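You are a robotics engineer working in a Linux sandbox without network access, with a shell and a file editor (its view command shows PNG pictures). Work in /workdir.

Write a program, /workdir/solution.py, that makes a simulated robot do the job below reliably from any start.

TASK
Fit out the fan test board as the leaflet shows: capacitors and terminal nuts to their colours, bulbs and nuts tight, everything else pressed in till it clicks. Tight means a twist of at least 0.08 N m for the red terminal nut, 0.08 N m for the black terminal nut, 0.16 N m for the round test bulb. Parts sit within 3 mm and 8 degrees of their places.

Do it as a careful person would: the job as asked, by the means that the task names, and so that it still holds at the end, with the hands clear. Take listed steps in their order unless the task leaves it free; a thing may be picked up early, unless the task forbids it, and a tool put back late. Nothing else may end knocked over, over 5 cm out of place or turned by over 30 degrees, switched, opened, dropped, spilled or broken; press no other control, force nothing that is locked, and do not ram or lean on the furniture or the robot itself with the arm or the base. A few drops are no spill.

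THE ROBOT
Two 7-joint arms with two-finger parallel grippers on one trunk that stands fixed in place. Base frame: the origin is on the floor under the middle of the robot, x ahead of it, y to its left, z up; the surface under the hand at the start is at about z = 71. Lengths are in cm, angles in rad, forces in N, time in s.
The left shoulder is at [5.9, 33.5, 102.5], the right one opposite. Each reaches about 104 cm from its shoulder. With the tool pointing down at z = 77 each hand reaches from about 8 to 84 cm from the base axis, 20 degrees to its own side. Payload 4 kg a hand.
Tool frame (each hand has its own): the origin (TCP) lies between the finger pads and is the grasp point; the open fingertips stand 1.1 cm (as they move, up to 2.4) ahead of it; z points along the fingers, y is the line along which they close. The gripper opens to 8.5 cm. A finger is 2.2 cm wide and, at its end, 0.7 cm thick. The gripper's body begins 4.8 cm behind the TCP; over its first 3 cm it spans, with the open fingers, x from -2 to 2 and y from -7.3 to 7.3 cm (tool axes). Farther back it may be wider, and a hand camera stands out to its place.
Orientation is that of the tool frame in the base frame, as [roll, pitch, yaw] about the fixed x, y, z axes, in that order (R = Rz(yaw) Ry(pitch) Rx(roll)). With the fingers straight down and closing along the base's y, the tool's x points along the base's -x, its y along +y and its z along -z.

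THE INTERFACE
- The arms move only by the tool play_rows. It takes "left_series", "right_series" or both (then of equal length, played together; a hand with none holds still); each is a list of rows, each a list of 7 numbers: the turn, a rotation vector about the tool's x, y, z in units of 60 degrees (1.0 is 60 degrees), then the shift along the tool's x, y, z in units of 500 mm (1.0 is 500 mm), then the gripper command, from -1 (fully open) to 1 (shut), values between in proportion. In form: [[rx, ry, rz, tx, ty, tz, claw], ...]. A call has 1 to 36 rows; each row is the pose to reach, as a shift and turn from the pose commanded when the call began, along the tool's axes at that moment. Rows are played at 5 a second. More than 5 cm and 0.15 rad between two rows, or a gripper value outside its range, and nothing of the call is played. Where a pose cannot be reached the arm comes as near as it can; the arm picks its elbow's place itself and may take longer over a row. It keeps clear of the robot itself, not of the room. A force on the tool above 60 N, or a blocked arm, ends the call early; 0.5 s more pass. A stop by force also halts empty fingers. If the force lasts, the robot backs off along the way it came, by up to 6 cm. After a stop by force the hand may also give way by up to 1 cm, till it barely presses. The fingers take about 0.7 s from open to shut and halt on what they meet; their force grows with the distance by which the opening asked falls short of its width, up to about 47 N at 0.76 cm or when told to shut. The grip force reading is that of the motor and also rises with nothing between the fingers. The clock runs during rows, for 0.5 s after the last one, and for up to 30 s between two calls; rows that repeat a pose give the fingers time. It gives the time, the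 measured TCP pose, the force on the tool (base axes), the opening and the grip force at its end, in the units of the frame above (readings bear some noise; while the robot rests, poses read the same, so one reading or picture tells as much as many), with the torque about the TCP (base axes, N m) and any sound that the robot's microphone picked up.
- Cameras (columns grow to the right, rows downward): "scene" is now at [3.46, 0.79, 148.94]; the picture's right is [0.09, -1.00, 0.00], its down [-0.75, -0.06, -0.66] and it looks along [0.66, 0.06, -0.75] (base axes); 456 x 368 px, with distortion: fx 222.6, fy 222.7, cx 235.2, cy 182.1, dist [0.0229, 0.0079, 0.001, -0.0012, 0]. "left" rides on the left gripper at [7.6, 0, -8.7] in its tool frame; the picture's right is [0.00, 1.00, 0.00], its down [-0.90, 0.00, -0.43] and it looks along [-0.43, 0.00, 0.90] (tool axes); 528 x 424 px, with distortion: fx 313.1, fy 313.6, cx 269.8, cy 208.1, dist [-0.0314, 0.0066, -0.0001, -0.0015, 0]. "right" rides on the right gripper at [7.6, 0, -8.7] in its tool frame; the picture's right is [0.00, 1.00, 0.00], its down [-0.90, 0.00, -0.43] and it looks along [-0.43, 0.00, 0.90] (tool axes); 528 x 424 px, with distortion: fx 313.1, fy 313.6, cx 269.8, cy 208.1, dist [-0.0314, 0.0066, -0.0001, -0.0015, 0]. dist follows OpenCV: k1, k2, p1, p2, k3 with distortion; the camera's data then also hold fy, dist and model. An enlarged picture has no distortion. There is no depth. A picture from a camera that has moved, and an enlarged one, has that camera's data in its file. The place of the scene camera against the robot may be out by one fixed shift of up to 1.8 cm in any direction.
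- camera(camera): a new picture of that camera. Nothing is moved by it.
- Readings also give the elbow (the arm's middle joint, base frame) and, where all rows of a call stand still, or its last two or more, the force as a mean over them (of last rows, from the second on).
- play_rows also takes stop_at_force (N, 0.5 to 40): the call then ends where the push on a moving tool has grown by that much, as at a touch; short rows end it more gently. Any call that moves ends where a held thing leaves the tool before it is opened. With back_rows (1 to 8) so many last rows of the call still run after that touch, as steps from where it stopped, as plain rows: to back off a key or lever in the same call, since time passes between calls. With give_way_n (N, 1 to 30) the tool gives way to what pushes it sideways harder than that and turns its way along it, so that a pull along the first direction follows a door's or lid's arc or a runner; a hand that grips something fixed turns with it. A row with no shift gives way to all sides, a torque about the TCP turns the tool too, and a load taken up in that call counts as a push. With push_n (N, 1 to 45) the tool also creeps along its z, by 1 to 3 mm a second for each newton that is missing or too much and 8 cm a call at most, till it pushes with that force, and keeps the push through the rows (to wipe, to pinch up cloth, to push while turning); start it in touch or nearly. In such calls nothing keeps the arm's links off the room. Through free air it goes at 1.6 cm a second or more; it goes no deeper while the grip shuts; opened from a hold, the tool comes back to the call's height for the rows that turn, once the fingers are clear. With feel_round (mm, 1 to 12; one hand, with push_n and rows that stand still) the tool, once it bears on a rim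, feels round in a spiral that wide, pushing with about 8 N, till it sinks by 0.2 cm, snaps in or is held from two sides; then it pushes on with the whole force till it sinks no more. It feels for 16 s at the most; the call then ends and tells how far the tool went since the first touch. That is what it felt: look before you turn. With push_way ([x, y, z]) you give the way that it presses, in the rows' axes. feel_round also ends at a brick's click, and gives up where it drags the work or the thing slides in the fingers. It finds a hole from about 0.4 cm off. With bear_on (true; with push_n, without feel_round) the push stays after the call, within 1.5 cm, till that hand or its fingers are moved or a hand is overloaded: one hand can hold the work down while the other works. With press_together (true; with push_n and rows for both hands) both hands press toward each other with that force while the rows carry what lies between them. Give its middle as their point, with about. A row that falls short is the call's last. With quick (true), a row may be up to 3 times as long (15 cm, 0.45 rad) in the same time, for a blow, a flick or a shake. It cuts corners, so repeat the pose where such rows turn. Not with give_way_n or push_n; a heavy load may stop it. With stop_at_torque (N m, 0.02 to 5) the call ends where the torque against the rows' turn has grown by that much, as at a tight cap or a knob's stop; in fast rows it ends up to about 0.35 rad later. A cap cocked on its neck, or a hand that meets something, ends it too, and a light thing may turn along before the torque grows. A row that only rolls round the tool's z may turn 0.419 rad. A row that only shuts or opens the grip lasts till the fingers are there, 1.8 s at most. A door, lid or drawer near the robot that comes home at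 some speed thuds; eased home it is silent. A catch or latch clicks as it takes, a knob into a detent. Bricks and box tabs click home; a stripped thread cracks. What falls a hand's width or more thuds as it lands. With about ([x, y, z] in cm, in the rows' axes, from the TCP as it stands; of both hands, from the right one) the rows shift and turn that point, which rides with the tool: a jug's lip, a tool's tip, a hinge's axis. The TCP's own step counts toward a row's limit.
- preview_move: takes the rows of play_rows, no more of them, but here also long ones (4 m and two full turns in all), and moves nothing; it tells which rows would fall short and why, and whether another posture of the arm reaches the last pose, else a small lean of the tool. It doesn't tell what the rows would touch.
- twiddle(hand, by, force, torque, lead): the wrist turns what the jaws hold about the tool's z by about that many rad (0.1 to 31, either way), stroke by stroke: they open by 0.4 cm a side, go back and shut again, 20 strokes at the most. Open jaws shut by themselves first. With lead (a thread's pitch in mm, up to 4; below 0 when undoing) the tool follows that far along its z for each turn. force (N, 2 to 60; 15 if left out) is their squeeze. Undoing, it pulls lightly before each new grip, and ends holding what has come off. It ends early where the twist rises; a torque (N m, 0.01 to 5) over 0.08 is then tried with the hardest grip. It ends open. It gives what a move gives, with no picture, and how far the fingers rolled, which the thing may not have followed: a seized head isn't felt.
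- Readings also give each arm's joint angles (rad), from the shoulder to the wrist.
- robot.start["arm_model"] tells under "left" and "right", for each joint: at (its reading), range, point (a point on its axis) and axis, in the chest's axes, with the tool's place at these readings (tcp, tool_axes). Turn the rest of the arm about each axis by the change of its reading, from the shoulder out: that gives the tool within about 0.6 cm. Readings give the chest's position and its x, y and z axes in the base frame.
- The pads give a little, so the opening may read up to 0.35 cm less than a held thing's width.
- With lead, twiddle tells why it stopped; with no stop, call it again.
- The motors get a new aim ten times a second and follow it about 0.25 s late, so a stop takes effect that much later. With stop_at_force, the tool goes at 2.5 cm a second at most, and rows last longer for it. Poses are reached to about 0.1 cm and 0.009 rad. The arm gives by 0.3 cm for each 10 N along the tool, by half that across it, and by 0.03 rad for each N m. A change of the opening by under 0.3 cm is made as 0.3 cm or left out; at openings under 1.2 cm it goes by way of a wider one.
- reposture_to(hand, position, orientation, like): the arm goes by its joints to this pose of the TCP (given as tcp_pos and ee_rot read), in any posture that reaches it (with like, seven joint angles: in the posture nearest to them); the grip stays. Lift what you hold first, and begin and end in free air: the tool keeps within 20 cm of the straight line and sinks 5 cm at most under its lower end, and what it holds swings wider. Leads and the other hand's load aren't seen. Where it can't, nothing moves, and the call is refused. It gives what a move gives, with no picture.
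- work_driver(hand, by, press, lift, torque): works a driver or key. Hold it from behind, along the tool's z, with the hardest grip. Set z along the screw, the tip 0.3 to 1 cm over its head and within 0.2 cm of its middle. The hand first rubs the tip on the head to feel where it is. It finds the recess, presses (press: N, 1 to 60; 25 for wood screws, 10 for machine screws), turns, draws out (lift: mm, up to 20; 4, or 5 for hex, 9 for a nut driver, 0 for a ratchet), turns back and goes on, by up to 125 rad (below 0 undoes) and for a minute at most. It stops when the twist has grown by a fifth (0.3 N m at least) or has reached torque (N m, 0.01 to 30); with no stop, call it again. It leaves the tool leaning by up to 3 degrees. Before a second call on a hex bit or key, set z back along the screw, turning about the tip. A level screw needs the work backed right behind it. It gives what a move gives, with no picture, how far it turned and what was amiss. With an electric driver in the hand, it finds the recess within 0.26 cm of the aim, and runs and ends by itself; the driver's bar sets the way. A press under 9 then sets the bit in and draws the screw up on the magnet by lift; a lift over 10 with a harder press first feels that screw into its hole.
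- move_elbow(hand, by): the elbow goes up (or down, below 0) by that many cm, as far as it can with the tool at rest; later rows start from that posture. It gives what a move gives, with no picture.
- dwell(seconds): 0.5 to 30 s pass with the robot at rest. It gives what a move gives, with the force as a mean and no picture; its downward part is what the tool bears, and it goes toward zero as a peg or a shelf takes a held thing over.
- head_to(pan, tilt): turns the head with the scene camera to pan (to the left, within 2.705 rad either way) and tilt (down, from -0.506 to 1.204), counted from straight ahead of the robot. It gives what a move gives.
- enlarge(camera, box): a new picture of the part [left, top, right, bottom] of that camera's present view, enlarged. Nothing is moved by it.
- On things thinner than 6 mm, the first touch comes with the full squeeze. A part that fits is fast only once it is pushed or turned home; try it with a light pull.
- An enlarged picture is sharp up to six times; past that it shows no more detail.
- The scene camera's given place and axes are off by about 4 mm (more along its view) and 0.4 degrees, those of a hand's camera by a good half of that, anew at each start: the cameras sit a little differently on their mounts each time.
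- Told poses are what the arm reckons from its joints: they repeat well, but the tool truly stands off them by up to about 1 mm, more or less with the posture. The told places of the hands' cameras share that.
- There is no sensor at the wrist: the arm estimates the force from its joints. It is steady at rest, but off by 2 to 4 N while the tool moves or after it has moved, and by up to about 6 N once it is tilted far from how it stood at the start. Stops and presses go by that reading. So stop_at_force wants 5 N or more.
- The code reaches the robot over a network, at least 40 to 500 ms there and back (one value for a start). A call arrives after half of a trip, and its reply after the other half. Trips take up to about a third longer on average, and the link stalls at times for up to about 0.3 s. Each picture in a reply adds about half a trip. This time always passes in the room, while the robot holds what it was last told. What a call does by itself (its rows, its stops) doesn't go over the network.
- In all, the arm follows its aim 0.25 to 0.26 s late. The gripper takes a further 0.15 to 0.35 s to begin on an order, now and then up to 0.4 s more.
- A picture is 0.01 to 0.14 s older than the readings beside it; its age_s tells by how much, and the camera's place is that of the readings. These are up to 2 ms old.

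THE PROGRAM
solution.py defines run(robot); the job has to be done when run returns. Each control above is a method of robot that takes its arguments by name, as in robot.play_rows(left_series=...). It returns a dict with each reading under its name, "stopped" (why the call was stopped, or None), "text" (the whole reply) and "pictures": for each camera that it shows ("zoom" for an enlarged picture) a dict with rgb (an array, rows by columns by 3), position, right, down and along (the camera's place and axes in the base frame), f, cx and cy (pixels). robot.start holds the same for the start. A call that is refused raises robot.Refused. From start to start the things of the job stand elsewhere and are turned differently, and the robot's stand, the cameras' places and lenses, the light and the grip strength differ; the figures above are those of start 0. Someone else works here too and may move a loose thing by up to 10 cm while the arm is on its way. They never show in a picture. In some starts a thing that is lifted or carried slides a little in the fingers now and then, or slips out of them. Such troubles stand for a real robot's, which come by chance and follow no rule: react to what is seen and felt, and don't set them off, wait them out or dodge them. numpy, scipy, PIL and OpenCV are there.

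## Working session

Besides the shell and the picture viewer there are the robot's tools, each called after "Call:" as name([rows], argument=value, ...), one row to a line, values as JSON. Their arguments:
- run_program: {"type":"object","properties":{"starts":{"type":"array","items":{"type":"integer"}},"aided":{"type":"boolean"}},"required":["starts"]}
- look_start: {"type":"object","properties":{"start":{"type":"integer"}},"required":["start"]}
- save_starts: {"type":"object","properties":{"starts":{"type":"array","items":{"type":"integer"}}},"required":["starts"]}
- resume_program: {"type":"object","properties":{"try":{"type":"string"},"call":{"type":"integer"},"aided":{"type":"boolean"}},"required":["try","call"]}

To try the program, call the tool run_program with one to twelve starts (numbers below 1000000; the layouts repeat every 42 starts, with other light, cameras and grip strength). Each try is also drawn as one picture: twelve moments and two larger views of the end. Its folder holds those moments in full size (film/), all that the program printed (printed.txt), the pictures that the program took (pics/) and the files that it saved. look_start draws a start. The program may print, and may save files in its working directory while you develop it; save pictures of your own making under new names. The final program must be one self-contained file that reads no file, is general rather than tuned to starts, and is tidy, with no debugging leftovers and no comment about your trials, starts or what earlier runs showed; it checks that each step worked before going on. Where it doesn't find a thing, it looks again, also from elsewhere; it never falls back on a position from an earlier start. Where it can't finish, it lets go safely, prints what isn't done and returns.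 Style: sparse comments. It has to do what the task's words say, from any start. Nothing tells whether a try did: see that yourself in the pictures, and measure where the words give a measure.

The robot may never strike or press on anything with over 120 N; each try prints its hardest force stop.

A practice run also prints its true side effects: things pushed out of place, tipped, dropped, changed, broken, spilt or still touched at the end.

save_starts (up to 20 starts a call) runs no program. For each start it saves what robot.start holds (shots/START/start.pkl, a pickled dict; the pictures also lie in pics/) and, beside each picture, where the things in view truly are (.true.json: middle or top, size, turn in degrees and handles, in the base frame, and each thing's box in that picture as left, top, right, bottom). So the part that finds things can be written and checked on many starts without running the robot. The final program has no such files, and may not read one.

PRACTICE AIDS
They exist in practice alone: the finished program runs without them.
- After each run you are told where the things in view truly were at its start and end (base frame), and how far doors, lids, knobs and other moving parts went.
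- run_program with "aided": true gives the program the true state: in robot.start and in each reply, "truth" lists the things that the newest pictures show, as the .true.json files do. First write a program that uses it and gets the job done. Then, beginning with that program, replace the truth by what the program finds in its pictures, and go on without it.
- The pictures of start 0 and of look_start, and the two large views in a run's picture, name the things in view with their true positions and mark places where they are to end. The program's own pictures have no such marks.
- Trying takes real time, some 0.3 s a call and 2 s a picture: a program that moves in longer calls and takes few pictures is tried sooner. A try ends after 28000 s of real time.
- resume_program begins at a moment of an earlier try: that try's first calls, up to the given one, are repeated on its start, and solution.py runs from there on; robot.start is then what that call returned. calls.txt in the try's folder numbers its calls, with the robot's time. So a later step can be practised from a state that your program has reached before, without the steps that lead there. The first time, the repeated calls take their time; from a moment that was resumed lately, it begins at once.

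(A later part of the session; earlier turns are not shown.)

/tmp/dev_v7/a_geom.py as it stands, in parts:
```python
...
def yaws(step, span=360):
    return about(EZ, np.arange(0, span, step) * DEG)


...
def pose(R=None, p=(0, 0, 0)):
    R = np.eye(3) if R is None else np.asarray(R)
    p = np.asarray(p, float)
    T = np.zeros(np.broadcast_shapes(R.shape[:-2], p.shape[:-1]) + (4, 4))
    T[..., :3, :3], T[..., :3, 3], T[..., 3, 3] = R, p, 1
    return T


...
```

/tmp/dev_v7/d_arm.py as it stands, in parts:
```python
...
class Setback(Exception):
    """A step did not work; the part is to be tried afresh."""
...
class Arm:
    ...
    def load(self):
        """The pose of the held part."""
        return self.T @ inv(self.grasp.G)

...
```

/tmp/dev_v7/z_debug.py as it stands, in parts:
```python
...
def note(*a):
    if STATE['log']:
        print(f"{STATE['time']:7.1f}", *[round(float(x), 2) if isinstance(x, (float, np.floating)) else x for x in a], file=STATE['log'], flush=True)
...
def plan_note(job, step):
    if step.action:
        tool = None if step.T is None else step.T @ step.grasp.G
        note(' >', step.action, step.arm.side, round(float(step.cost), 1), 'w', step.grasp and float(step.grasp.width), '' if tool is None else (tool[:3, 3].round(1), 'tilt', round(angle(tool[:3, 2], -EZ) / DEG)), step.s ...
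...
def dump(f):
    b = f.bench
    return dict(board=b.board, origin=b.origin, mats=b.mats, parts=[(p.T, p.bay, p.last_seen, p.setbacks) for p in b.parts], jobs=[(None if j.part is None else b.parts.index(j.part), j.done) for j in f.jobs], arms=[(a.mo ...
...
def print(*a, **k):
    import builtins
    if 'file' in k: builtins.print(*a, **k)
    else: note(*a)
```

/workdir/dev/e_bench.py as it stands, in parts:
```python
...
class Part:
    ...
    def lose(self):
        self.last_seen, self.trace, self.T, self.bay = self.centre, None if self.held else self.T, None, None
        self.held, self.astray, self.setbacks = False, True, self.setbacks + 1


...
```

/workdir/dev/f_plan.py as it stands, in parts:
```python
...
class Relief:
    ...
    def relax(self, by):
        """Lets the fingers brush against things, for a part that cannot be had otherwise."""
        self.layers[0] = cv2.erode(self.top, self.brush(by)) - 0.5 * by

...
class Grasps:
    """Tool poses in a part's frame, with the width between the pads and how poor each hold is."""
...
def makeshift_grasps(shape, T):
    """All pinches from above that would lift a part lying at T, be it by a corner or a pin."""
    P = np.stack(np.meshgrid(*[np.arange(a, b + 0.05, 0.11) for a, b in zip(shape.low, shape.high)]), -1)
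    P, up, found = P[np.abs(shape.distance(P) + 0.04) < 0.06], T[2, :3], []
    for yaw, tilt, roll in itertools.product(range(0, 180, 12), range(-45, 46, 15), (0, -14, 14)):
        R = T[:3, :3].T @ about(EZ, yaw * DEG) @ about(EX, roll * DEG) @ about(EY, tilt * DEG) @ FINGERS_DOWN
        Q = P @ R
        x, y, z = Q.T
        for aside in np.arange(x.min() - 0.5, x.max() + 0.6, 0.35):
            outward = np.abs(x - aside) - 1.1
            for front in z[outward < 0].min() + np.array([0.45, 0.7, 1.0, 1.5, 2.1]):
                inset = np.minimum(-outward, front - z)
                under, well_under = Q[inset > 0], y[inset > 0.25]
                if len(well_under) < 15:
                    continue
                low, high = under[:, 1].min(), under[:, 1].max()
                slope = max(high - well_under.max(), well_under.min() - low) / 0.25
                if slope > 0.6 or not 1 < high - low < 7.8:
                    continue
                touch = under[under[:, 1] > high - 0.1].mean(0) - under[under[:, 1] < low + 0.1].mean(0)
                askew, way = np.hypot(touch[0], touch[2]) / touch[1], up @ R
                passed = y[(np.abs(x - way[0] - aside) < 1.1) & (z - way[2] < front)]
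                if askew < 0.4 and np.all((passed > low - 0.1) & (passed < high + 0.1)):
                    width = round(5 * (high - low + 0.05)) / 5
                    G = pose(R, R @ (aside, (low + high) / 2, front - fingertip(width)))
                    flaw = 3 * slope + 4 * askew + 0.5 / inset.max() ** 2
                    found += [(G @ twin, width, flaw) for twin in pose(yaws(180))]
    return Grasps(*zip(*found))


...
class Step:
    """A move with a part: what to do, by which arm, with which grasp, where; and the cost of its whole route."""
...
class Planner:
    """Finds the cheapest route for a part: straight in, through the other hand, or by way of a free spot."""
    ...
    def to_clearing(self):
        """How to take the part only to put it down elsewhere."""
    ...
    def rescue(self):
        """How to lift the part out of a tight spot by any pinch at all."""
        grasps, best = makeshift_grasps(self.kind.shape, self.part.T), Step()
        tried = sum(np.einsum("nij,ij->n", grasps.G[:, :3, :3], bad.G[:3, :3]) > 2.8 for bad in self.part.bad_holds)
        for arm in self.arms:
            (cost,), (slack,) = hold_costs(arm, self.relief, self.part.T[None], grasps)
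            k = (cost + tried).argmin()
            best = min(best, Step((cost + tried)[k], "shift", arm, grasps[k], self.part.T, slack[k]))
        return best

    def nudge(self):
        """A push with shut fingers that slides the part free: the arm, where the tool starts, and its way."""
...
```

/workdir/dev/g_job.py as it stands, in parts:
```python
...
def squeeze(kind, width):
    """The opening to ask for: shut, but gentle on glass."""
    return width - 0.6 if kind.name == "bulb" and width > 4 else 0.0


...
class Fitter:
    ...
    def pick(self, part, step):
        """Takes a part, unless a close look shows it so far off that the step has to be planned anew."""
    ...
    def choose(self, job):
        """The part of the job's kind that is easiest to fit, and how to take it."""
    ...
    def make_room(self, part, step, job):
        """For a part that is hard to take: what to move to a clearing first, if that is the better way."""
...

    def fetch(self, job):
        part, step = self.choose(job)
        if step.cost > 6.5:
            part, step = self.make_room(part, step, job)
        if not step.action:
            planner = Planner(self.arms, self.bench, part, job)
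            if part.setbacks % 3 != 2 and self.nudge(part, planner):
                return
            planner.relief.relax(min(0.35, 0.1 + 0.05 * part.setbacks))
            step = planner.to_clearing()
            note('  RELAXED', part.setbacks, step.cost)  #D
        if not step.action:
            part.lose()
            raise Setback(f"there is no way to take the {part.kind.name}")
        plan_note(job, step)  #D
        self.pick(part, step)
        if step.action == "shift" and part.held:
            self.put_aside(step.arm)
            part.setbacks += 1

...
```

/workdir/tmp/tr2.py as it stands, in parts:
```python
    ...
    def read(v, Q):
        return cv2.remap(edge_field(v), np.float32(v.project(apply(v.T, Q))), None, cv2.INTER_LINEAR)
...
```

```bash
cd /workdir && cat dev/d_arm.py
```

```text
# ---------------------------------------------------------------- arms

class Setback(Exception):
    """A step did not work; the part is to be tried afresh."""


class Missing(Setback):
    """A part is nowhere to be seen."""


def zyz(R):
    return (np.arctan2(R[..., 1, 2], R[..., 0, 2]), np.arccos(R[..., 2, 2].clip(-1, 1)),
            np.arctan2(R[..., 2, 1], -R[..., 2, 0]))


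class Linkage:
    """Closed-form kinematics of one arm, taken as ball, hinge and ball."""

    SWIVELS = np.radians([0, 12, 24, 36, 48, 60, 72])

    def __init__(self, model, chest):
        points, axes = np.array(model["point"]), np.array(model["axis"])
        self.shoulder = np.array([*points[0, :2], points[1, 2]]) + chest
        self.side = np.sign(self.shoulder[1])
        self.upper, self.fore = np.linalg.norm(points[3] - points[1]), np.linalg.norm(points[5] - points[3])
        self.hand = np.linalg.norm(model["tcp"] - points[5])
        self.limits = np.array(model["range"])[:, 1]
        R, self.signs = np.eye(3), []
        for k, (axis, q) in enumerate(zip(axes, model["at"])):
            self.signs.append(np.sign((R.T @ axis)[1 if k % 2 else 2]))
            R = turn(unit(axis) * q) @ R
        self.signs = np.array(self.signs)
        self.mount = R.T @ np.array(model["tool_axes"]).T

    def forward(self, q):
        """The tool's pose, the elbow and the wrist."""
        R, frames = np.eye(3), []
        for k in range(7):
            R = R @ about(EY if k % 2 else EZ, q[..., k] * self.signs[k])
            frames.append(R)
        elbow = self.shoulder + frames[2][..., 2] * self.upper
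        wrist = elbow + frames[4][..., 2] * self.fore
        return pose(R @ self.mount, wrist + R[..., 2] * self.hand), elbow, wrist

    def is_usual(self, q):
        """Whether the joints stand as solve would have them: the wrist not folded over, the shoulder not wound up."""
        return q[5] * self.signs[5] > -0.7 and q[1] * self.signs[1] > -0.3 and np.all(np.abs(q[[0, 2]]) < 2.9)

    def is_steady(self, T):
        """For each tool pose, whether the wrist keeps clear of where it would flip round."""
        q, strain = self.solve(T)
        return (strain < 0.85) & (q[:, 5] * self.signs[5] > 0.5)

    def solve(self, T):
        """For each tool pose, the easiest joint angles and their strain; 1 or more is out of reach."""
        T = np.asarray(T).reshape(-1, 1, 4, 4)
        line = T[..., :3, 3] - T[..., :3, 2] * self.hand - self.shoulder
        length = np.linalg.norm(line, axis=-1, keepdims=True)
        span, line = length.clip(20, self.upper + self.fore - 0.01), line / length
        up = unit(EZ - line * line[..., 2:])
        out = np.cos(self.SWIVELS)[:, None] * up + np.sin(self.SWIVELS)[:, None] * self.side * np.cross(up, line)
        cos = (self.upper ** 2 + span ** 2 - self.fore ** 2) / (2 * self.upper * span)
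        u = line * cos + out * np.sqrt(1 - cos ** 2)
        f, n = unit(line * span - u * self.upper), np.cross(out, line)
        U, F = (np.stack([np.cross(n, a), n, a], -1) for a in (u, f))
        q = np.stack([*zyz(U), np.arccos((u * f).sum(-1).clip(-1, 1)),
                      *zyz(np.swapaxes(F, -1, -2) @ T[..., :3, :3] @ self.mount.T)], -1) * self.signs
        room = self.limits - np.abs(q)
        strain = np.max([(length[..., 0] - self.upper - self.fore + 5.5) / 4 + 0 * room[..., 0],
                         (0.45 - room[..., 5]) / 0.35, (0.6 - np.abs(q[..., 5])) / 0.35, (0.4 - room[..., 3]) / 0.3,
                         (0.65 - room[..., 6]) / 0.45, (0.65 - room[..., 4]) / 0.4, (0.5 - room[..., 1]) / 0.4,
                         (0.35 - np.abs(q[..., 1])) / 0.25], 0).clip(0)
        best = (strain + 0.5 * (self.SWIVELS - 0.1) ** 2).argmin(1)
        rows = np.arange(len(q))
        return q[rows, best], strain[rows, best]


FINGERS_DOWN = np.diag([1.0, -1, -1])
ROW_SHIFT, ROW_TURN = 4.0, 0.13


def line_to(start, goal, step=ROW_SHIFT):
    length, turned = gap(start, goal)
    n = int(max(length / step, turned / ROW_TURN)) + 1
    return [between(start, goal, k / n) for k in range(1, n + 1)]


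class Arm:
    """An arm with its gripper and its camera. Part and grasp tell what it holds, and how; sight is the picture
    that the grasp was measured in, and doubt what has happened since."""

    def __init__(self, robot, side, readings):
        self.robot, self.side, self.readings = robot, side, readings
        self.link = Linkage(robot.start["arm_model"][side], np.array(robot.start["chest position"]))
        self.lens = robot.start["pictures"][side]
        self.mount, self.balance = inv(self.T) @ told_pose(self.lens), np.ones(3)
        self.rest = pose(FINGERS_DOWN, (36, 48 * self.link.side, 102))
        self.opening = 8.5
        self.part = self.grasp = self.planned = self.sight = self.doubt = None

    def reading(self, name):
        return np.array(self.readings[f"{self.side}_{name}"])

    @property
    def T(self):
        return pose(Rotation.from_euler("xyz", self.reading("ee_rot")).as_matrix(), self.reading("tcp_pos"))

    @property
    def width(self):
        return float(self.reading("gripper_width"))

    @property
    def roll_left(self):
        """How much farther the wrist can safely roll clockwise."""
        return self.link.limits[6] - 0.3 - self.reading("joint angles")[6] * self.link.signs[6]

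    @property
    def load(self):
        """The pose of the held part."""
        return self.T @ inv(self.grasp.G)

    @property
    def pinches(self):
        return self.width > max(0.5, self.opening + 0.15, self.grasp.width - 1.3)

    @property
    def blind(self):
        return hand_shape(round(self.width, 1)), self.T

    def call(self, control, **arguments):
        try:
            reply = getattr(self.robot, control)(**arguments)
        except self.robot.Refused as refusal:
            note('REFUSED', control, refusal)  #D
            raise Setback(f"{control} was refused: {refusal}") from None
        self.readings.update(reply)
        called(self, control, arguments, reply)  #D
        self.readings["clicked"] |= any(sound in str(reply.get("heard")) for sound in ("snap", "click"))
        if self.part and (not self.pinches or "left the tool" in str(reply["stopped"])):
            raise Setback(f"the {self.part.kind.name} slipped")
        return reply

    def play(self, poses, **options):
        """Takes the tool through the poses; gives why it did not get to the end, or None."""
        for k in range(0, len(poses), 36):
            steps = inv(self.T) @ np.array(poses[k:k + 36])
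            rows = np.c_[rotvec(steps[:, :3, :3]) / (60 * DEG), steps[:, :3, 3] / 50,
                         np.full(len(steps), 1 - min(self.opening, 8.5) / 4.25)]
            reply = self.call("play_rows", **{self.side + "_series": rows.tolist()}, **options)
            if reply["stopped"] or any("out of reach" in key for key in reply):
                return reply["stopped"] or "out of reach"
        return None

    def move(self, goal, step=ROW_SHIFT, **options):
        return self.play(line_to(self.T, goal, step), **options)

    def creep(self, goal, step=0.5, force=8):
        """Goes straight to the goal or till it touches something; tells whether it got there."""
        return not self.move(goal, step, stop_at_force=force) or gap(self.T, goal)[0] < 0.25

    def grip(self, opening):
        self.opening = opening
        self.play([self.T])

    def push(self, force, poses, **options):
        """Goes through the poses while pressing straight down."""
        return self.play(poses, push_n=force, push_way=(-self.T[2, :3]).tolist(), **options)

    def press(self, force):
        """Presses on the spot, giving way sideways so that nothing gets cocked."""
        self.push(force, [self.T] * 8, give_way_n=3)

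    def is_held_down(self):
        """Pulls lightly; tells whether what is in the fingers stayed where it is."""
        low = self.T
        self.move(moved(low, 0.5 * EZ), 0.15)
        note('  PULL rose', self.T[2, 3] - low[2, 3], self.reading('contact_force'))  #D
        if self.T[2, 3] - low[2, 3] > 0.22:
            return False
        self.move(moved(self.T, -0.4 * EZ), 0.2)
        return True

    def cloud(self):
        clouds = [hand_cloud(round(2 * w) / 2, 0.0) for w in (self.width, self.width if self.part else self.opening)]
        if self.part:
            clouds.append(apply(inv(self.grasp.G), self.part.shape.points))
        return np.float32(np.vstack(clouds))

    def path(self, goal, relief):
        """Poses along which the joints turn evenly, raised so as to pass over everything."""
        start, share = self.T, np.linspace(0, 1, 61)
        joints = self.reading("joint angles")
        swept = self.link.forward(joints + share[:, None] * (self.link.solve(goal)[0][0] - joints))[0]
        first, last = inv(swept[0]) @ start, inv(swept[-1]) @ goal
        P = np.array([T @ between(first, last, t) for T, t in zip(swept, share)])
        if self.part:  # away from the table's edges, in case the part slips
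            inland = P.copy()
            inland[:, :2, 3] = np.maximum(P[:, :2, 3], np.minimum(P[[0, -1], :2, 3].min(0), relief.inland))
            P = inland if self.link.solve(inland)[1].max() <= max(0.85, self.link.solve(P)[1].max()) else P
        run = np.cumsum([0] + [np.dot(gap(A, B), (1, 12)) for A, B in zip(P, P[1:])])
        least = P[:, 2, 3] + relief.lift(P, self.cloud())
        P[:, 2, 3] = np.maximum(P[:, 2, 3], ((least - 1e3 * (least < P[:, 2, 3] + 1e-3))
                                             - 0.7 * (np.abs(run - run[:, None]) - 1).clip(0)).max(1))
        rows = np.cumsum([0] + [max(np.divide(gap(A, B), (ROW_SHIFT, ROW_TURN))) + 1e-6 for A, B in zip(P, P[1:])])
        marks = np.interp(np.linspace(0, rows[-1], int(rows[-1]) + 2), rows, np.arange(len(P)) * (1 - 1e-9))
        poses = [between(P[int(m)], P[int(m) + 1], m % 1) for m in marks]
        if gap(start, P[0])[0] > 0.3:
            poses = line_to(start, P[0], 3) + poses
        return poses + line_to(P[-1], goal, 2)

    def travel(self, goal, relief):
        """Goes to the goal through free air; tells whether it got there."""
        for attempt in range(3):
            if attempt == 2 or not self.link.is_usual(self.reading("joint angles")):
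                self.unwind(goal, relief)
            why = self.play(self.path(goal, relief))
            if why and why != "out of reach":
                raise Setback(f"the {self.side} arm was stopped on its way: {why}")
            if np.all(np.less(gap(self.T, goal), (0.6, 0.04))):
                return True
        return False

    def unwind(self, goal, relief):
        """Changes, well above the bench, to the posture that suits the goal."""
        def aloft(T):
            return moved(T, EZ * relief.lift(T, self.cloud(), 9))

        self.move(aloft(self.T))
        self.move(aloft(moved(self.T, (self.rest - self.T)[:3, 3] * 0.5)))
        goal = aloft(goal)
        with contextlib.suppress(self.robot.Refused):
            self.readings.update(self.robot.reposture_to(
                hand=self.side, position=goal[:3, 3].tolist(), like=self.link.solve(goal)[0][0].tolist(),
                orientation=Rotation.from_matrix(goal[:3, :3]).as_euler("xyz").tolist()))
        note('UNWIND', self.side, gap(self.T, goal), self.reading('joint angles'), self.link.solve(goal))  #D

    def rise(self, relief):
        """Goes straight up till the hand and its load are above whatever is near."""
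        lift = relief.lift(self.T, self.cloud(), 0.5)
        if lift > 0.2:
            self.move(moved(self.T, EZ * lift), 1.5)

    def park(self, relief):
        if gap(self.T, self.rest)[0] > 3:
            self.travel(self.rest, relief)

    def viewpoint(self, eye, target, relief, roll=0):
        """A tool pose with the camera at or near eye and the target well clear of the fingers in its picture."""
        eyes = eye + np.outer(np.arange(0, 25, 4), unit((self.link.shoulder - eye) * (1, 1, 0)))
        R = np.array([swing(EZ, target - e) for e in eyes])[:, None] @ yaws(10) @ swing([0, -0.25, 1], EZ)
        tools = (pose(R, eyes[:, None]) @ inv(self.mount)).reshape(-1, 4, 4)
        strain = self.link.solve(tools)[1]
        turned = np.arccos((tools[:, :3, 0] @ about(EZ, roll * DEG)[:, 0]).clip(-1, 1))
        cost = 2 * strain + 10 * (strain > 0.85) + turned + 0.5 * np.repeat(np.arange(len(eyes)), 36)
        handy = np.argsort(cost)[:40]
        lift = relief.lift(tools[handy], self.cloud())
        k = (cost[handy] + 0.5 * lift).argmin()
        return moved(tools[handy[k]], EZ * lift[k])

    def view(self, centre=None, radius=0.0, blinds=()):
        """A picture from the hand: all of it, or an enlarged one of what lies within radius of centre."""
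        if centre is None:
            picture = self.call("camera", camera=self.side)["pictures"][self.side]
        else:
            x, y, depth = apply(inv(self.T @ self.mount), centre)
            scale, size = self.lens["f"] / max(depth, 1), np.array(self.lens["rgb"].shape[1::-1])
            half = size * np.clip(radius * scale / size[1], 1 / 12, 1 / 2)
            middle = np.clip((x * scale + self.lens["cx"], y * scale + self.lens["cy"]), half, size - half)
            box = [int(v) for v in (*(middle - half), *(middle + half))]
            picture = self.call("enlarge", camera=self.side, box=box)["pictures"]["zoom"]
        return View(picture, self.T @ self.mount, self.balance, [self.blind, *blinds])
```

```bash
cd /workdir && python3 - <<'EOF'
import re
p='dev/g_job.py'; s=open(p).read()
old=s[s.index("    def fetch(self, job):"):s.index("        plan_note(job, step)  #D\n        self.pick(part, step)")]
new='''    def work_free(self, part, job):
        """For a part that no proper grasp reaches: slides it free, or gives a makeshift way to lift it out."""
        planner, turn = Planner(self.arms, self.bench, part, job), part.setbacks % 3
        step = planner.rescue() if turn == 1 else Step()
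        if step.action or turn != 2 and self.nudge(part, planner):
            return step
        eased = Planner(self.arms, self.bench, part, job)
        eased.relief.relax(min(0.35, 0.1 + 0.05 * part.setbacks))
        step = min(eased.to_clearing(), eased.rescue())
        note('  RELAXED', part.setbacks, step.cost)  #D
        if step.action or turn == 2 and self.nudge(part, planner):
            return step
        part.lose()
        raise Setback(f"there is no way to take the {part.kind.name}")

    def fetch(self, job):
        part, step = self.choose(job)
        if step.cost > 6.5:
            part, step = self.make_room(part, step, job)
        if not step.action:
            step = self.work_free(part, job)
        if not step.action:
            return
'''
s=s.replace(old,new)
s=s.replace('kind.name == "bulb" and width > 4 else 0.0','kind.name == "bulb" and width > 2.8 else 0.0')
open(p,'w').write(s)
p='dev/f_plan.py'; s=open(p).read()
s=s.replace('''                    found += [(G @ twin, width, flaw) for twin in pose(yaws(180))]
    return Grasps(*zip(*found))
''','''                    found += [(G @ twin, width, flaw) for twin in pose(yaws(180))]
    return found
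''')
s=s.replace('''        grasps, best = makeshift_grasps(self.kind.shape, self.part.T), Step()
        tried = sum(np.einsum("nij,ij->n", grasps.G[:, :3, :3], bad.G[:3, :3]) > 2.8 for bad in self.part.bad_holds)
''','''        pinches, best = makeshift_grasps(self.kind.shape, self.part.T), Step()
        if not pinches:
            return best
        grasps = Grasps(*zip(*pinches))
        tried = sum(np.einsum("nij,ij->n", grasps.G[:, :3, :3], bad.G[:3, :3]) > 2.8 for bad in self.part.bad_holds)
''')
open(p,'w').write(s)
EOF
grep -n "turn\b" dev/a_geom.py | head; cat dev/mk.py; cat dev/z_debug.py; grep -nE "SETBACK|nudge|> shift|RELAXED" runs/026_start70/log.txt | cut -c1-170 | head -70
```

```text
31:    return v / (np.linalg.norm(v, axis=-1, keepdims=True) + 1e-12)
34:def turn(v):
35:    return Rotation.from_rotvec(v).as_matrix()
39:    return turn(np.multiply.outer(np.asarray(a, float), axis))
43:    return about(EZ, np.arange(0, span, step) * DEG)
47:    return Rotation.from_matrix(R).as_rotvec()
51:    return float(np.arccos(np.clip(unit(a) @ unit(b), -1, 1)))
56:    return turn(unit(np.cross(a, b)) * angle(a, b))
64:    return T
68:    return pose(None, (x, y, z))
#!/usr/bin/env python3
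"""mk.py [final] [start=kinds ...] [state=path]"""
import sys,re,pickle,py_compile
src=''.join(open(f'/workdir/dev/{f}.py').read() for f in 'a_geom b_models c_vision d_arm e_bench f_plan g_job'.split())
if 'final' in sys.argv:
    src=''.join(l for l in src.splitlines(True) if not l.rstrip().endswith('#D'))
    src=re.sub(r'\n{4,}','\n\n\n',src)
else:
    cfg={'only':{}}
    for a in sys.argv[1:]:
        k,v=a.split('=')
        if k.isdigit(): cfg['only'][int(round(pickle.load(open(f'/workdir/shots/{k}/start.pkl','rb'))['left_tcp_pos'][0]*100))]=v.replace(',',' ')
        else: cfg[k]=v
    src+=open('/workdir/dev/z_debug.py').read()+f'CFG = {cfg!r}\n'
open('/workdir/solution.py','w').write(src); py_compile.compile('/workdir/solution.py',doraise=True); print(len(src.splitlines()),'lines')


# DEBUG
import os, pickle, sys, time, glob, traceback
np.set_printoptions(suppress=True, precision=2, linewidth=250)
STATE = dict(calls=0, time=0.0, snaps=0, log=None, robot=None)
def eul(T): return Rotation.from_matrix(T[:3, :3]).as_euler('xyz', degrees=True).round(1)
def note(*a):
    if STATE['log']:
        print(f"{STATE['time']:7.1f}", *[round(float(x), 2) if isinstance(x, (float, np.floating)) else x for x in a], file=STATE['log'], flush=True)
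def begin(robot):
    STATE.update(log=open('log.txt', 'w'), calls_log=open('mycalls.txt', 'w'), robot=robot, time=robot.start['time'], t0=time.time())
    os.makedirs('dbg', exist_ok=True)
def called(arm, control, arguments, reply):
    STATE['time'] = reply.get('time', STATE['time'])
    if control in ('camera', 'enlarge'):
        STATE['truth'] = reply.get('truth'); return
    extra = {k: v for k, v in reply.items() if not k.startswith(('time', 'stopped', 'stops so far', 'text', 'pictures', 'truth', 'chest', 'head', 'left_', 'right_', 'left joints allow', 'right joints allow'))}
    args = {k: (len(v) if k.endswith('series') else np.round(v, 2).tolist() if not isinstance(v, str) else v) for k, v in arguments.items()}
    r = lambda n: reply.get(arm.side + '_' + n)
    print(f"{STATE['time']:7.1f}", control, args, 'p', r('tcp_pos'), 'F', r('contact_force'), 'M', r('moment'), 'w', r('gripper_width'), r('grasp_force'), 'q', r('joint angles'), (reply['stopped'] or '')[:110], extra or '', file=STATE['calls_log'], flush=True)
    if (extra and extra != {'heard': 'snap'} and 'sank and bears' not in str(reply['stopped'])) or (reply['stopped'] and not any(w in reply['stopped'] for w in ('as much as was asked', 'sank and bears'))): note('    !', arm.side, control, (reply['stopped'] or '')[:110], extra or '')
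def plan_note(job, step):
    if step.action:
        tool = None if step.T is None else step.T @ step.grasp.G
        note(' >', step.action, step.arm.side, round(float(step.cost), 1), 'w', step.grasp and float(step.grasp.width), '' if tool is None else (tool[:3, 3].round(1), 'tilt', round(angle(tool[:3, 2], -EZ) / DEG)), step.slack)
def snap(tag, views, items, others=None):
    for v in views:
        im = np.clip(v.rgb[..., ::-1], 0, 255).astype('u1').copy()
        for sh, T in items:
            if sh is LEAFLET: continue
            seen = open_edges(sh, T, v, in_line(sh, T, v, items if others is None else others), 1); P, M, role, _ = sh.contour(apply(inv(T), v.eye)); role = np.minimum(role, seen); seen = role > 0
            for q, r in zip(v.project(apply(T, P[seen])), role[seen]):
                cv2.circle(im, (int(q[0] * 16), int(q[1] * 16)), 16 if len(views) == 1 else 8, [0, (255, 255, 0), (0, 255, 255), (0, 255, 0)][r], -1, cv2.LINE_AA, 4)
        STATE['snaps'] += 1
        name = f"dbg/{STATE['time']:06.1f}_{STATE['snaps']:03d}_{tag}"
        cv2.imwrite(name + '.jpg', im)
        if len(views) == 1 or tag == 'inspect':
            names = {id(k.shape): k.name for k in KINDS.values()}; names.update({id(BOARD): 'board', id(LEAFLET): 'leaflet', id(MATS['left']): 'left', id(MATS['right']): 'right'})
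            blind = lambda s: names.get(id(s)) or next(round(w / 10, 1) for w in range(90) if hand_shape.cache_info() and abs(s.corners[0][:, 1].max() + w / 20) < 0.03)
            pickle.dump(dict(png=cv2.imencode('.jpg', np.clip(v.rgb, 0, 255).astype('u1'), [1, 97])[1], f=v.f, centre=v.centre, T=v.T, blinds=[(blind(s), T) for s, T in v.blinds], items=[(names[id(s)], T) for s, T in items], others=[(names[id(s)], T) for s, T in others or []], truth=STATE.get('truth')), open(name + '.pkl', 'wb'))
def dump(f):
    b = f.bench
    return dict(board=b.board, origin=b.origin, mats=b.mats, parts=[(p.T, p.bay, p.last_seen, p.setbacks) for p in b.parts], jobs=[(None if j.part is None else b.parts.index(j.part), j.done) for j in f.jobs], arms=[(a.mount, a.balance, a.opening, a.lens | dict(rgb=a.lens['rgb'].shape)) for a in f.arms], job=None, time=STATE['time'])
def checkpoint(f, job):
    k = (f.jobs + [None]).index(job)
    note('=====', k, job, 'cpu', round(time.process_time()), 'real', round(time.time() - STATE['t0']))
    pickle.dump(dump(f), open(f'dbg/state{k:02d}.pkl', 'wb'))
def restore(f):
    if not CFG.get('state') or f.robot.start['time'] < 1: return False
    d, b = pickle.load(open(CFG['state'], 'rb')), f.bench
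    b.board, b.origin, b.mats = d['board'], d['origin'], d['mats']
    for p, v in zip(b.parts, d['parts']): p.T, p.bay, p.last_seen, p.setbacks = v
    for j, (k, done) in zip(f.jobs, d['jobs']): j.part, j.done = None if k is None else b.parts[k], done
    for a, v in zip(f.arms, d['arms']): a.mount, a.balance, a.opening = v[:3]
    return True
def skip(job):
    only = CFG.get('only', {}).get(int(round(STATE['robot'].start['left_tcp_pos'][0] * 100)))
    return job.done or (only is not None and not any(w in job.kind.name for w in only.split()))
_run = run
def run(robot):
    try: _run(robot)
    except Exception: note(traceback.format_exc()); print('CRASH', traceback.format_exc()[-300:])
    note('END cpu', round(time.process_time()), 'real', round(time.time() - STATE['t0']))
def print(*a, **k):
    import builtins
    if 'file' in k: builtins.print(*a, **k)
    else: note(*a)
179:  751.2 SETBACK the green capacitor slipped
260: 1074.6  > shift right 0.9 w 2.44 (array([38.7, 24.8, 74.7]), 'tilt', 1) 0.5
275: 1140.3 SETBACK the link slipped
278: 1159.8  > nudge right [ 48.9  -28.77  75.24] [1.2 0.  0. ]
281: 1186.3   RELAXED 2 inf
282: 1186.3 SETBACK there is no way to take the link
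285: 1200.9  > nudge right [ 49.3  -28.68  75.2 ] [1.2 0.  0. ]
288: 1226.5  > nudge right [ 49.51 -28.66  75.19] [1.2 0.  0. ]
291: 1254.5   RELAXED 5 10.11
292: 1254.5  > shift right 10.1 w 3.5 (array([ 53. , -28.6,  74.3]), 'tilt', 5) 0.5
294: 1266.2 SETBACK the fingers missed the link
297: 1277.0  > nudge right [ 49.8  -28.67  75.11] [1.2 0.  0. ]
300: 1305.0  > nudge right [ 50.3  -28.69  75.2 ] [1.2 0.  0. ]
303: 1329.0   RELAXED 8 inf
304: 1329.0 SETBACK there is no way to take the link
307: 1342.3  > nudge right [ 51.17 -28.72  75.19] [1.2 0.  0. ]
310: 1367.0  > nudge right [ 51.37 -28.82  75.06] [1.2 0.  0. ]
313: 1392.4   RELAXED 11 inf
314: 1392.4 SETBACK there is no way to take the link
317: 1406.7  > nudge right [ 52.83 -28.72  75.21] [1.2 0.  0. ]
320: 1433.7  > nudge right [ 60.56 -28.49  75.25] [-1.2  0.   0. ]
323: 1460.4   RELAXED 14 inf
324: 1460.4 SETBACK there is no way to take the link
327: 1474.5  > nudge right [ 53.42 -28.72  75.19] [1.2 0.  0. ]
330: 1500.8  > nudge right [ 54.01 -28.69  75.15] [1.2 0.  0. ]
333: 1530.6   RELAXED 17 inf
334: 1530.6 SETBACK there is no way to take the link
337: 1546.3  > nudge right [ 54.64 -28.66  75.23] [1.2 0.  0. ]
340: 1576.4  > nudge right [ 62.34 -28.53  75.26] [-1.2  0.   0. ]
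343: 1603.7   RELAXED 20 inf
344: 1603.7 SETBACK there is no way to take the link
461: 2277.2  > nudge right [ 55.16 -28.69  75.19] [1.2 0.  0. ]
465: 2306.0  > nudge right [ 55.48 -28.67  75.14] [1.2 0.  0. ]
468: 2333.2   RELAXED 23 inf
469: 2333.2 SETBACK there is no way to take the link
472: 2346.2  > nudge right [ 56.02 -28.69  75.14] [1.2 0.  0. ]
475: 2373.8  > nudge right [ 56.26 -28.67  75.12] [1.2 0.  0. ]
478: 2402.7   RELAXED 26 inf
479: 2402.7 SETBACK there is no way to take the link
482: 2416.4  > nudge right [ 56.53 -28.67  75.14] [1.2 0.  0. ]
485: 2445.7  > nudge right [ 57.08 -28.7   75.14] [1.2 0.  0. ]
488: 2476.1   RELAXED 29 inf
489: 2476.1 SETBACK there is no way to take the link
492: 2490.7  > nudge right [ 57.56 -28.7   75.16] [1.2 0.  0. ]
495: 2521.2  > nudge right [ 58.11 -28.69  75.11] [1.2 0.  0. ]
498: 2552.2   RELAXED 32 inf
499: 2552.2 SETBACK there is no way to take the link
502: 2566.9  > nudge right [ 58.64 -28.72  75.18] [1.2 0.  0. ]
505: 2597.9  > nudge right [ 59.15 -28.71  75.22] [1.2 0.  0. ]
508: 2629.4   RELAXED 35 inf
509: 2629.4 SETBACK there is no way to take the link
512: 2644.4  > nudge right [ 65.82 -28.67  75.33] [-1.2  0.   0. ]
515: 2672.6  > nudge right [ 58.12 -28.62  75.25] [1.2 0.  0. ]
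518: 2703.3   RELAXED 38 11.49
519: 2703.3  > shift right 11.5 w 3.5 (array([ 61.6, -28.5,  74.2]), 'tilt', 4) 0.5
```

```bash
cd /workdir && python3 - <<'EOF'
p='dev/g_job.py'; s=open(p).read()
a=s.index("    def work_free"); b=s.index("    def fetch")
blk=s[a:b].replace("planner, turn =","planner, phase =").replace("turn == 1","phase == 1").replace("turn != 2","phase != 2").replace("turn == 2","phase == 2")
s=s[:a]+blk+s[b:]
open(p,'w').write(s)
EOF
sed -n 255,282p runs/026_start70/log.txt | cut -c1-220; awk '{print}' runs/026_start70/calls.txt | grep -nE " 11[2-5][0-9]\.[0-9]" | cut -c1-150 | head -50; ls runs/026_start70/dbg/*.pkl | grep state
```

```text
 1064.0   aim [ 0.04  0.03 -0.02] 0.22
 1067.2   TOUCH link -1.06 of 1.05 [0.01 0.01]
 1069.4   PUSHED link [-0.03  0.   -0.12] 0.54 True [-2.6 -1.8 25.8]
 1074.6 ===== 15 link at (-7.2, -4.7) on the board cpu 78 real 1356
 1074.6   ways [(12.1, 'link'), (inf, 'link'), (9.4, 'black nut')]
 1074.6  > shift right 0.9 w 2.44 (array([38.7, 24.8, 74.7]), 'tilt', 1) 0.5
 1079.7   sees 0.58 [0.11 0.01]
 1085.5   in hand 0.53 new new  [ 9.8 10. ] [-0.02  0.03  0.02] [ 0.   0.2 -0. ] 
 1087.2  > set down right 0.5 w 2.44 (array([40.5, 13. , 74.5]), 'tilt', 0) 0.5
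 1091.1   in hand 0.55 None None [0.28 0.28] [12.] [-0.03  0.01  0.03] [ 0.  0. -0.] 
 1097.2   ways [(7.0, 'link'), (12.8, 'link')]
 1097.2  > pick right 7.0 w 3.5 (array([37. , 29.1, 74.3]), 'tilt', 3) 0.5
 1099.9   sees 0.52 [0.05 0.02]
 1105.8   in hand 0.49 new new  [4.4 8.4] [-0.01 -0.02  0.01] [-0.   0.1 -0.1] 
 1107.5  > hand over left 3.0 w 3.2  0.5
 1114.4   in hand 0.45 None None [0.53 0.53] [6.8] [0.01 0.01 0.03] [ 0.1  0.1 -0.2] 
 1123.4   taker sees 0.23 [0.08 0.01 0.04]
 1138.2   in hand 0.39 new new  [8.3 9.1] [0.06 0.01 0.12] [-0.2 -0.2  0.1] 
 1138.2  > insert left 0.4 w 3.2 (array([ 48.3, -15.7,  78.3]), 'tilt', 0) 0.5
 1140.3     ! left play_rows stopped in row 6 (left hand): the held thing left the tool; the commanded pose is now the measured one 
 1140.3 SETBACK the link slipped
 1159.8 inspect [ 51.17 -31.63  71.  ] missing []
 1159.8   ways [(inf, 'link'), (inf, 'link')]
 1159.8  > nudge right [ 48.9  -28.77  75.24] [1.2 0.  0. ]
 1186.3 inspect [ 53.35 -28.17  71.  ] missing []
 1186.3   ways [(inf, 'link'), (inf, 'link')]
 1186.3   RELAXED 2 inf
 1186.3 SETBACK there is no way to take the link
581:581 1123.4 s play_rows
582:582 1123.5 s enlarge
583:583 1125.3 s play_rows
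584:584 1127.4 s play_rows
585:585 1128.6 s play_rows
586:586 1129.8 s play_rows
587:587 1132.2 s play_rows
588:588 1138.2 s play_rows
589:589 1138.3 s enlarge
590:590 1140.3 s play_rows
591:591 1141.0 s play_rows
592:592 1147.0 s play_rows
593:593 1151.6 s play_rows
594:594 1151.7 s camera
595:595 1155.8 s play_rows
596:596 1155.9 s camera
597:597 1157.8 s play_rows
598:598 1158.0 s camera
599:599 1159.8 s play_rows
600:600 1159.9 s camera
runs/026_start70/dbg/state00.pkl
runs/026_start70/dbg/state01.pkl
runs/026_start70/dbg/state02.pkl
runs/026_start70/dbg/state03.pkl
runs/026_start70/dbg/state04.pkl
runs/026_start70/dbg/state05.pkl
runs/026_start70/dbg/state06.pkl
runs/026_start70/dbg/state07.pkl
runs/026_start70/dbg/state08.pkl
runs/026_start70/dbg/state09.pkl
runs/026_start70/dbg/state10.pkl
runs/026_start70/dbg/state11.pkl
runs/026_start70/dbg/state12.pkl
runs/026_start70/dbg/state13.pkl
runs/026_start70/dbg/state14.pkl
runs/026_start70/dbg/state15.pkl
runs/026_start70/dbg/state16.pkl
runs/026_start70/dbg/state17.pkl
runs/026_start70/dbg/state18.pkl
runs/026_start70/dbg/state19.pkl
runs/026_start70/dbg/state20.pkl
```

```bash
cd /workdir && python3 - <<'EOF'
import pickle, numpy as np
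a=pickle.load(open('runs/026_start70/dbg/state15.pkl','rb')); b=pickle.load(open('runs/026_start70/dbg/state16.pkl','rb'))
for k,(p,q) in enumerate(zip(a['parts'],b['parts'])):
    print(k, None if p[0] is None else p[0][:3,3].round(1), p[1] is not None, '|', None if q[0] is None else q[0][:3,3].round(1), q[1] is not None, q[2], q[3])
print(b['jobs'])
parts=list(b['parts'])
k=[i for i in (14,15) if parts[i][1] is None][0]
parts[k]=(None,None,np.array([51.,-29,72]),1)
b['parts']=parts
pickle.dump(b,open('tmp/state70.pkl','wb'))
EOF
python3 dev/mk.py state=/workdir/tmp/state70.pkl
```

```text
0 [ 55.5 -24.2  74.3] True | [ 55.5 -24.2  74.3] True None 0
1 [ 55.6 -15.6  74.7] True | [ 55.6 -15.6  74.7] True None 0
2 [ 55.5 -19.9  74.3] True | [ 55.5 -19.9  74.3] True None 0
3 [ 55.5 -11.5  74.3] True | [ 55.5 -11.5  74.3] True [ 51.17202766 -32.23872719  73.30963766] 0
4 [55.4  0.1 74.6] True | [55.4  0.1 74.6] True None 0
5 [55.5  0.3 77.1] True | [55.5  0.3 77.1] True [ 39.42629912 -20.3610307   71.8567695 ] 0
6 [55.5 -6.  74.7] True | [55.5 -6.  74.7] True None 0
7 [ 62.7 -11.4  75.7] True | [ 62.7 -11.4  75.7] True [ 60.05449853 -34.75994569  72.93130684] 0
8 [ 62.7 -15.7  75.6] True | [ 62.7 -15.7  75.6] True None 0
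9 [ 62.7 -20.   75.7] True | [ 62.7 -20.   75.7] True None 0
10 [ 62.7 -24.4  75.6] True | [ 62.7 -24.4  75.6] True [ 46.79726224 -37.79526015  75.1657143 ] 1
11 [48.3 -6.3 77. ] True | [48.3 -6.3 77. ] True None 0
12 [48.3 -2.3 76.9] True | [48.3 -2.3 76.9] True None 0
13 [48.3  1.9 77. ] True | [48.3  1.9 77. ] True None 0
14 [ 48.2 -11.5  75.6] True | [ 48.2 -11.5  75.6] True None 0
15 [ 57.5 -27.9  73.2] False | None False [ 57.91483024 -28.08688105  73.20057509] 21
16 [ 48.2 -20.2  76.7] True | [36.7 20.4 71.9] False None 0
17 [ 48.1 -24.5  76.7] True | [40.6 13.  71.6] False None 1
18 [62.5  1.3 77.1] True | [59.1 24.8 71.7] False None 0
19 [62.6 -5.7 77.1] True | [58.7 14.5 71.7] False None 0
[(3, True), (1, True), (2, True), (0, True), (4, True), (5, True), (6, True), (7, True), (8, True), (9, True), (10, True), (11, True), (12, True), (13, True), (14, True), (None, False), (None, False), (None, False), (None, False), (None, False)]
2667 lines
```

Call:
resume_program(try="026_start70", call=591)

```text
start 70: the program ran to its end; ended at 1141 s after 0 calls; force stops 0; side effects: none; picture: runs/027_start70/film.png
truly, at the start (base frame, cm): fan test board middle [55.5, -11.0, 74.7], turned -90.0 degrees; white rocker module middle [51.2, -32.2, 73.3], turned -90.0 degrees; white rocker module middle [48.2, -39.1, 72.9], turned -162.0 degrees; white rocker module middle [54.8, -46.4, 72.9], turned -180.0 degrees; white rocker module middle [35.9, -44.4, 72.9], turned 177.0 degrees; cream regulator module middle [38.6, -35.2, 73.7], turned 12.0 degrees; black regulator knob middle [39.4, -20.3, 71.9], turned 174.0 degrees; red neon lens middle [44.0, -40.5, 72.6], turned -56.0 degrees; white test capacitor middle [60.1, -34.7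, 73.0], turned -30.0 degrees; yellow test capacitor middle [65.6, -50.0, 72.2], turned 167.0 degrees; blue test capacitor middle [66.5, -38.3, 72.2], turned -112.0 degrees; green test capacitor middle [68.7, -35.6, 72.2], turned 84.0 degrees; porcelain fuse carrier middle [49.7, 27.5, 73.7], turned -90.0 degrees; porcelain fuse carrier middle [36.9, 5.4, 72.5], turned -109.0 degrees; porcelain fuse carrier middle [45.5, 14.9, 72.8], turned 10.0 degrees; black shorting link middle [37.1, 29.0, 72.5], turned 171.0 degrees
truly, at the end (base frame, cm): fan test board middle [55.5, -11.0, 74.7], turned -90.0 degrees; white rocker module middle [55.5, -11.4, 76.0], turned 90.0 degrees; white rocker module middle [55.5, -15.7, 76.0], turned -90.0 degrees; white rocker module middle [55.5, -24.3, 76.0], turned -90.0 degrees; white rocker module middle [55.5, -20.0, 76.0], turned -90.0 degrees; cream regulator module middle [55.5, 0.2, 76.3], turned 90.0 degrees; black regulator knob middle [55.5, 0.2, 78.0], turned -141.0 degrees; white test capacitor middle [62.7, -11.4, 77.9], turned -69.0 degrees; yellow test capacitor middle [62.7, -15.7, 77.9], turned -136.0 degrees; porcelain fuse carrier middle [48.3, -6.4, 77.7], turned -90.0 degrees; porcelain fuse carrier middle [48.3, 2.0, 77.7], turned -90.0 degrees; porcelain fuse carrier middle [48.3, -2.2, 77.7], turned -90.0 degrees; black shorting link middle [52.2, -28.1, 73.3], turned 90.0 degrees; black shorting link middle [48.3, -11.4, 76.3], turned -90.0 degrees; red terminal nut middle [36.7, 20.3, 72.6], turned -77.0 degrees; black terminal nut middle [40.5, 13.0, 72.6], turned 177.0 degrees
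```

```bash
cd /workdir && ls runs/027_start70 && cat runs/027_start70/printed.txt | tail -20; cat runs/027_start70/log.txt | tail -30
```

```text
calls.txt
dbg
film
film.png
log.txt
mycalls.txt
printed.txt
solution.py
 1141.0 Traceback (most recent call last):
  File "solution.py", line 2660, in run
    try: _run(robot)
         ~~~~^^^^^^^
  File "solution.py", line 2598, in run
    Fitter(robot).run()
    ~~~~~~^^^^^^^
  File "solution.py", line 1939, in __init__
    self.arms = [Arm(robot, side, self.readings) for side in ("left", "right")]
                 ~~~^^^^^^^^^^^^^^^^^^^^^^^^^^^^
  File "solution.py", line 910, in __init__
    self.lens = robot.start["pictures"][side]
                ~~~~~~~~~~~~~~~~~~~~~~~^^^^^^
KeyError: 'left'

 1141.0 CRASH 1939, in __init__
    self.arms = [Arm(robot, side, self.readings) for side in ("left", "right")]
                 ~~~^^^^^^^^^^^^^^^^^^^^^^^^^^^^
  File "solution.py", line 910, in __init__
    self.lens = robot.start["pictures"][side]
                ~~~~~~~~~~~~~~~~~~~~~~~^^^^^^
KeyError: 'left'

 1141.0 END cpu 1 real 0
```

```bash
cd /workdir && python3 - <<'EOF'
p='dev/z_debug.py'; s=open(p).read()
s=s.replace("""    os.makedirs('dbg', exist_ok=True)
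""","""    os.makedirs('dbg', exist_ok=True)
    for side in ('left', 'right'):
        if side not in robot.start.get('pictures', {}):
            robot.start.setdefault('pictures', {})[side] = robot.camera(camera=side)['pictures'][side]
""")
open(p,'w').write(s)
EOF
python3 dev/mk.py state=/workdir/tmp/state70.pkl
```

```text
2670 lines
```

Call:
resume_program(try="026_start70", call=591)

```text
start 70: the program ran to its end; ended at 1894 s after 342 calls; force stops 0; side effects: none; picture: runs/028_start70/film.png
truly, at the start (base frame, cm): fan test board middle [55.5, -11.0, 74.7], turned -90.0 degrees; white rocker module middle [51.2, -32.2, 73.3], turned -90.0 degrees; white rocker module middle [48.2, -39.1, 72.9], turned -162.0 degrees; white rocker module middle [54.8, -46.4, 72.9], turned -180.0 degrees; white rocker module middle [35.9, -44.4, 72.9], turned 177.0 degrees; cream regulator module middle [38.6, -35.2, 73.7], turned 12.0 degrees; black regulator knob middle [39.4, -20.3, 71.9], turned 174.0 degrees; red neon lens middle [44.0, -40.5, 72.6], turned -56.0 degrees; white test capacitor middle [60.1, -34.7, 73.0], turned -30.0 degrees; yellow test capacitor middle [65.6, -50.0, 72.2], turned 167.0 degrees; blue test capacitor middle [66.5, -38.3, 72.2], turned -112.0 degrees; green test capacitor middle [68.7, -35.6, 72.2], turned 84.0 degrees; porcelain fuse carrier middle [49.7, 27.5, 73.7], turned -90.0 degrees; porcelain fuse carrier middle [36.9, 5.4, 72.5], turned -109.0 degrees; porcelain fuse carrier middle [45.5, 14.9, 72.8], turned 10.0 degrees; black shorting link middle [37.1, 29.0, 72.5], turned 171.0 degrees
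truly, at the end (base frame, cm): fan test board middle [55.4, -10.9, 74.7], turned -90.0 degrees; white rocker module middle [55.4, -11.3, 76.0], turned 90.0 degrees; white rocker module middle [55.4, -15.6, 76.0], turned -90.0 degrees; white rocker module middle [55.4, -24.2, 76.0], turned -90.0 degrees; white rocker module middle [55.4, -19.9, 76.0], turned -90.0 degrees; cream regulator module middle [55.5, 0.3, 76.3], turned 90.0 degrees; black regulator knob middle [55.5, 0.3, 78.0], turned -141.0 degrees; red neon lens middle [55.4, -5.9, 75.9], turned -27.0 degrees; white test capacitor middle [62.6, -11.4, 77.9], turned -69.0 degrees; yellow test capacitor middle [62.6, -15.7, 77.9], turned -136.0 degrees; blue test capacitor middle [62.6, -20.0, 77.9], turned -141.0 degrees; green test capacitor middle [62.6, -24.3, 77.9], turned 147.0 degrees; porcelain fuse carrier middle [48.3, -6.3, 77.7], turned -90.0 degrees; porcelain fuse carrier middle [48.3, 2.1, 77.7], turned -90.0 degrees; porcelain fuse carrier middle [48.3, -2.1, 77.7], turned -90.0 degrees; black shorting link middle [48.2, -15.6, 76.3], turned -90.0 degrees
```

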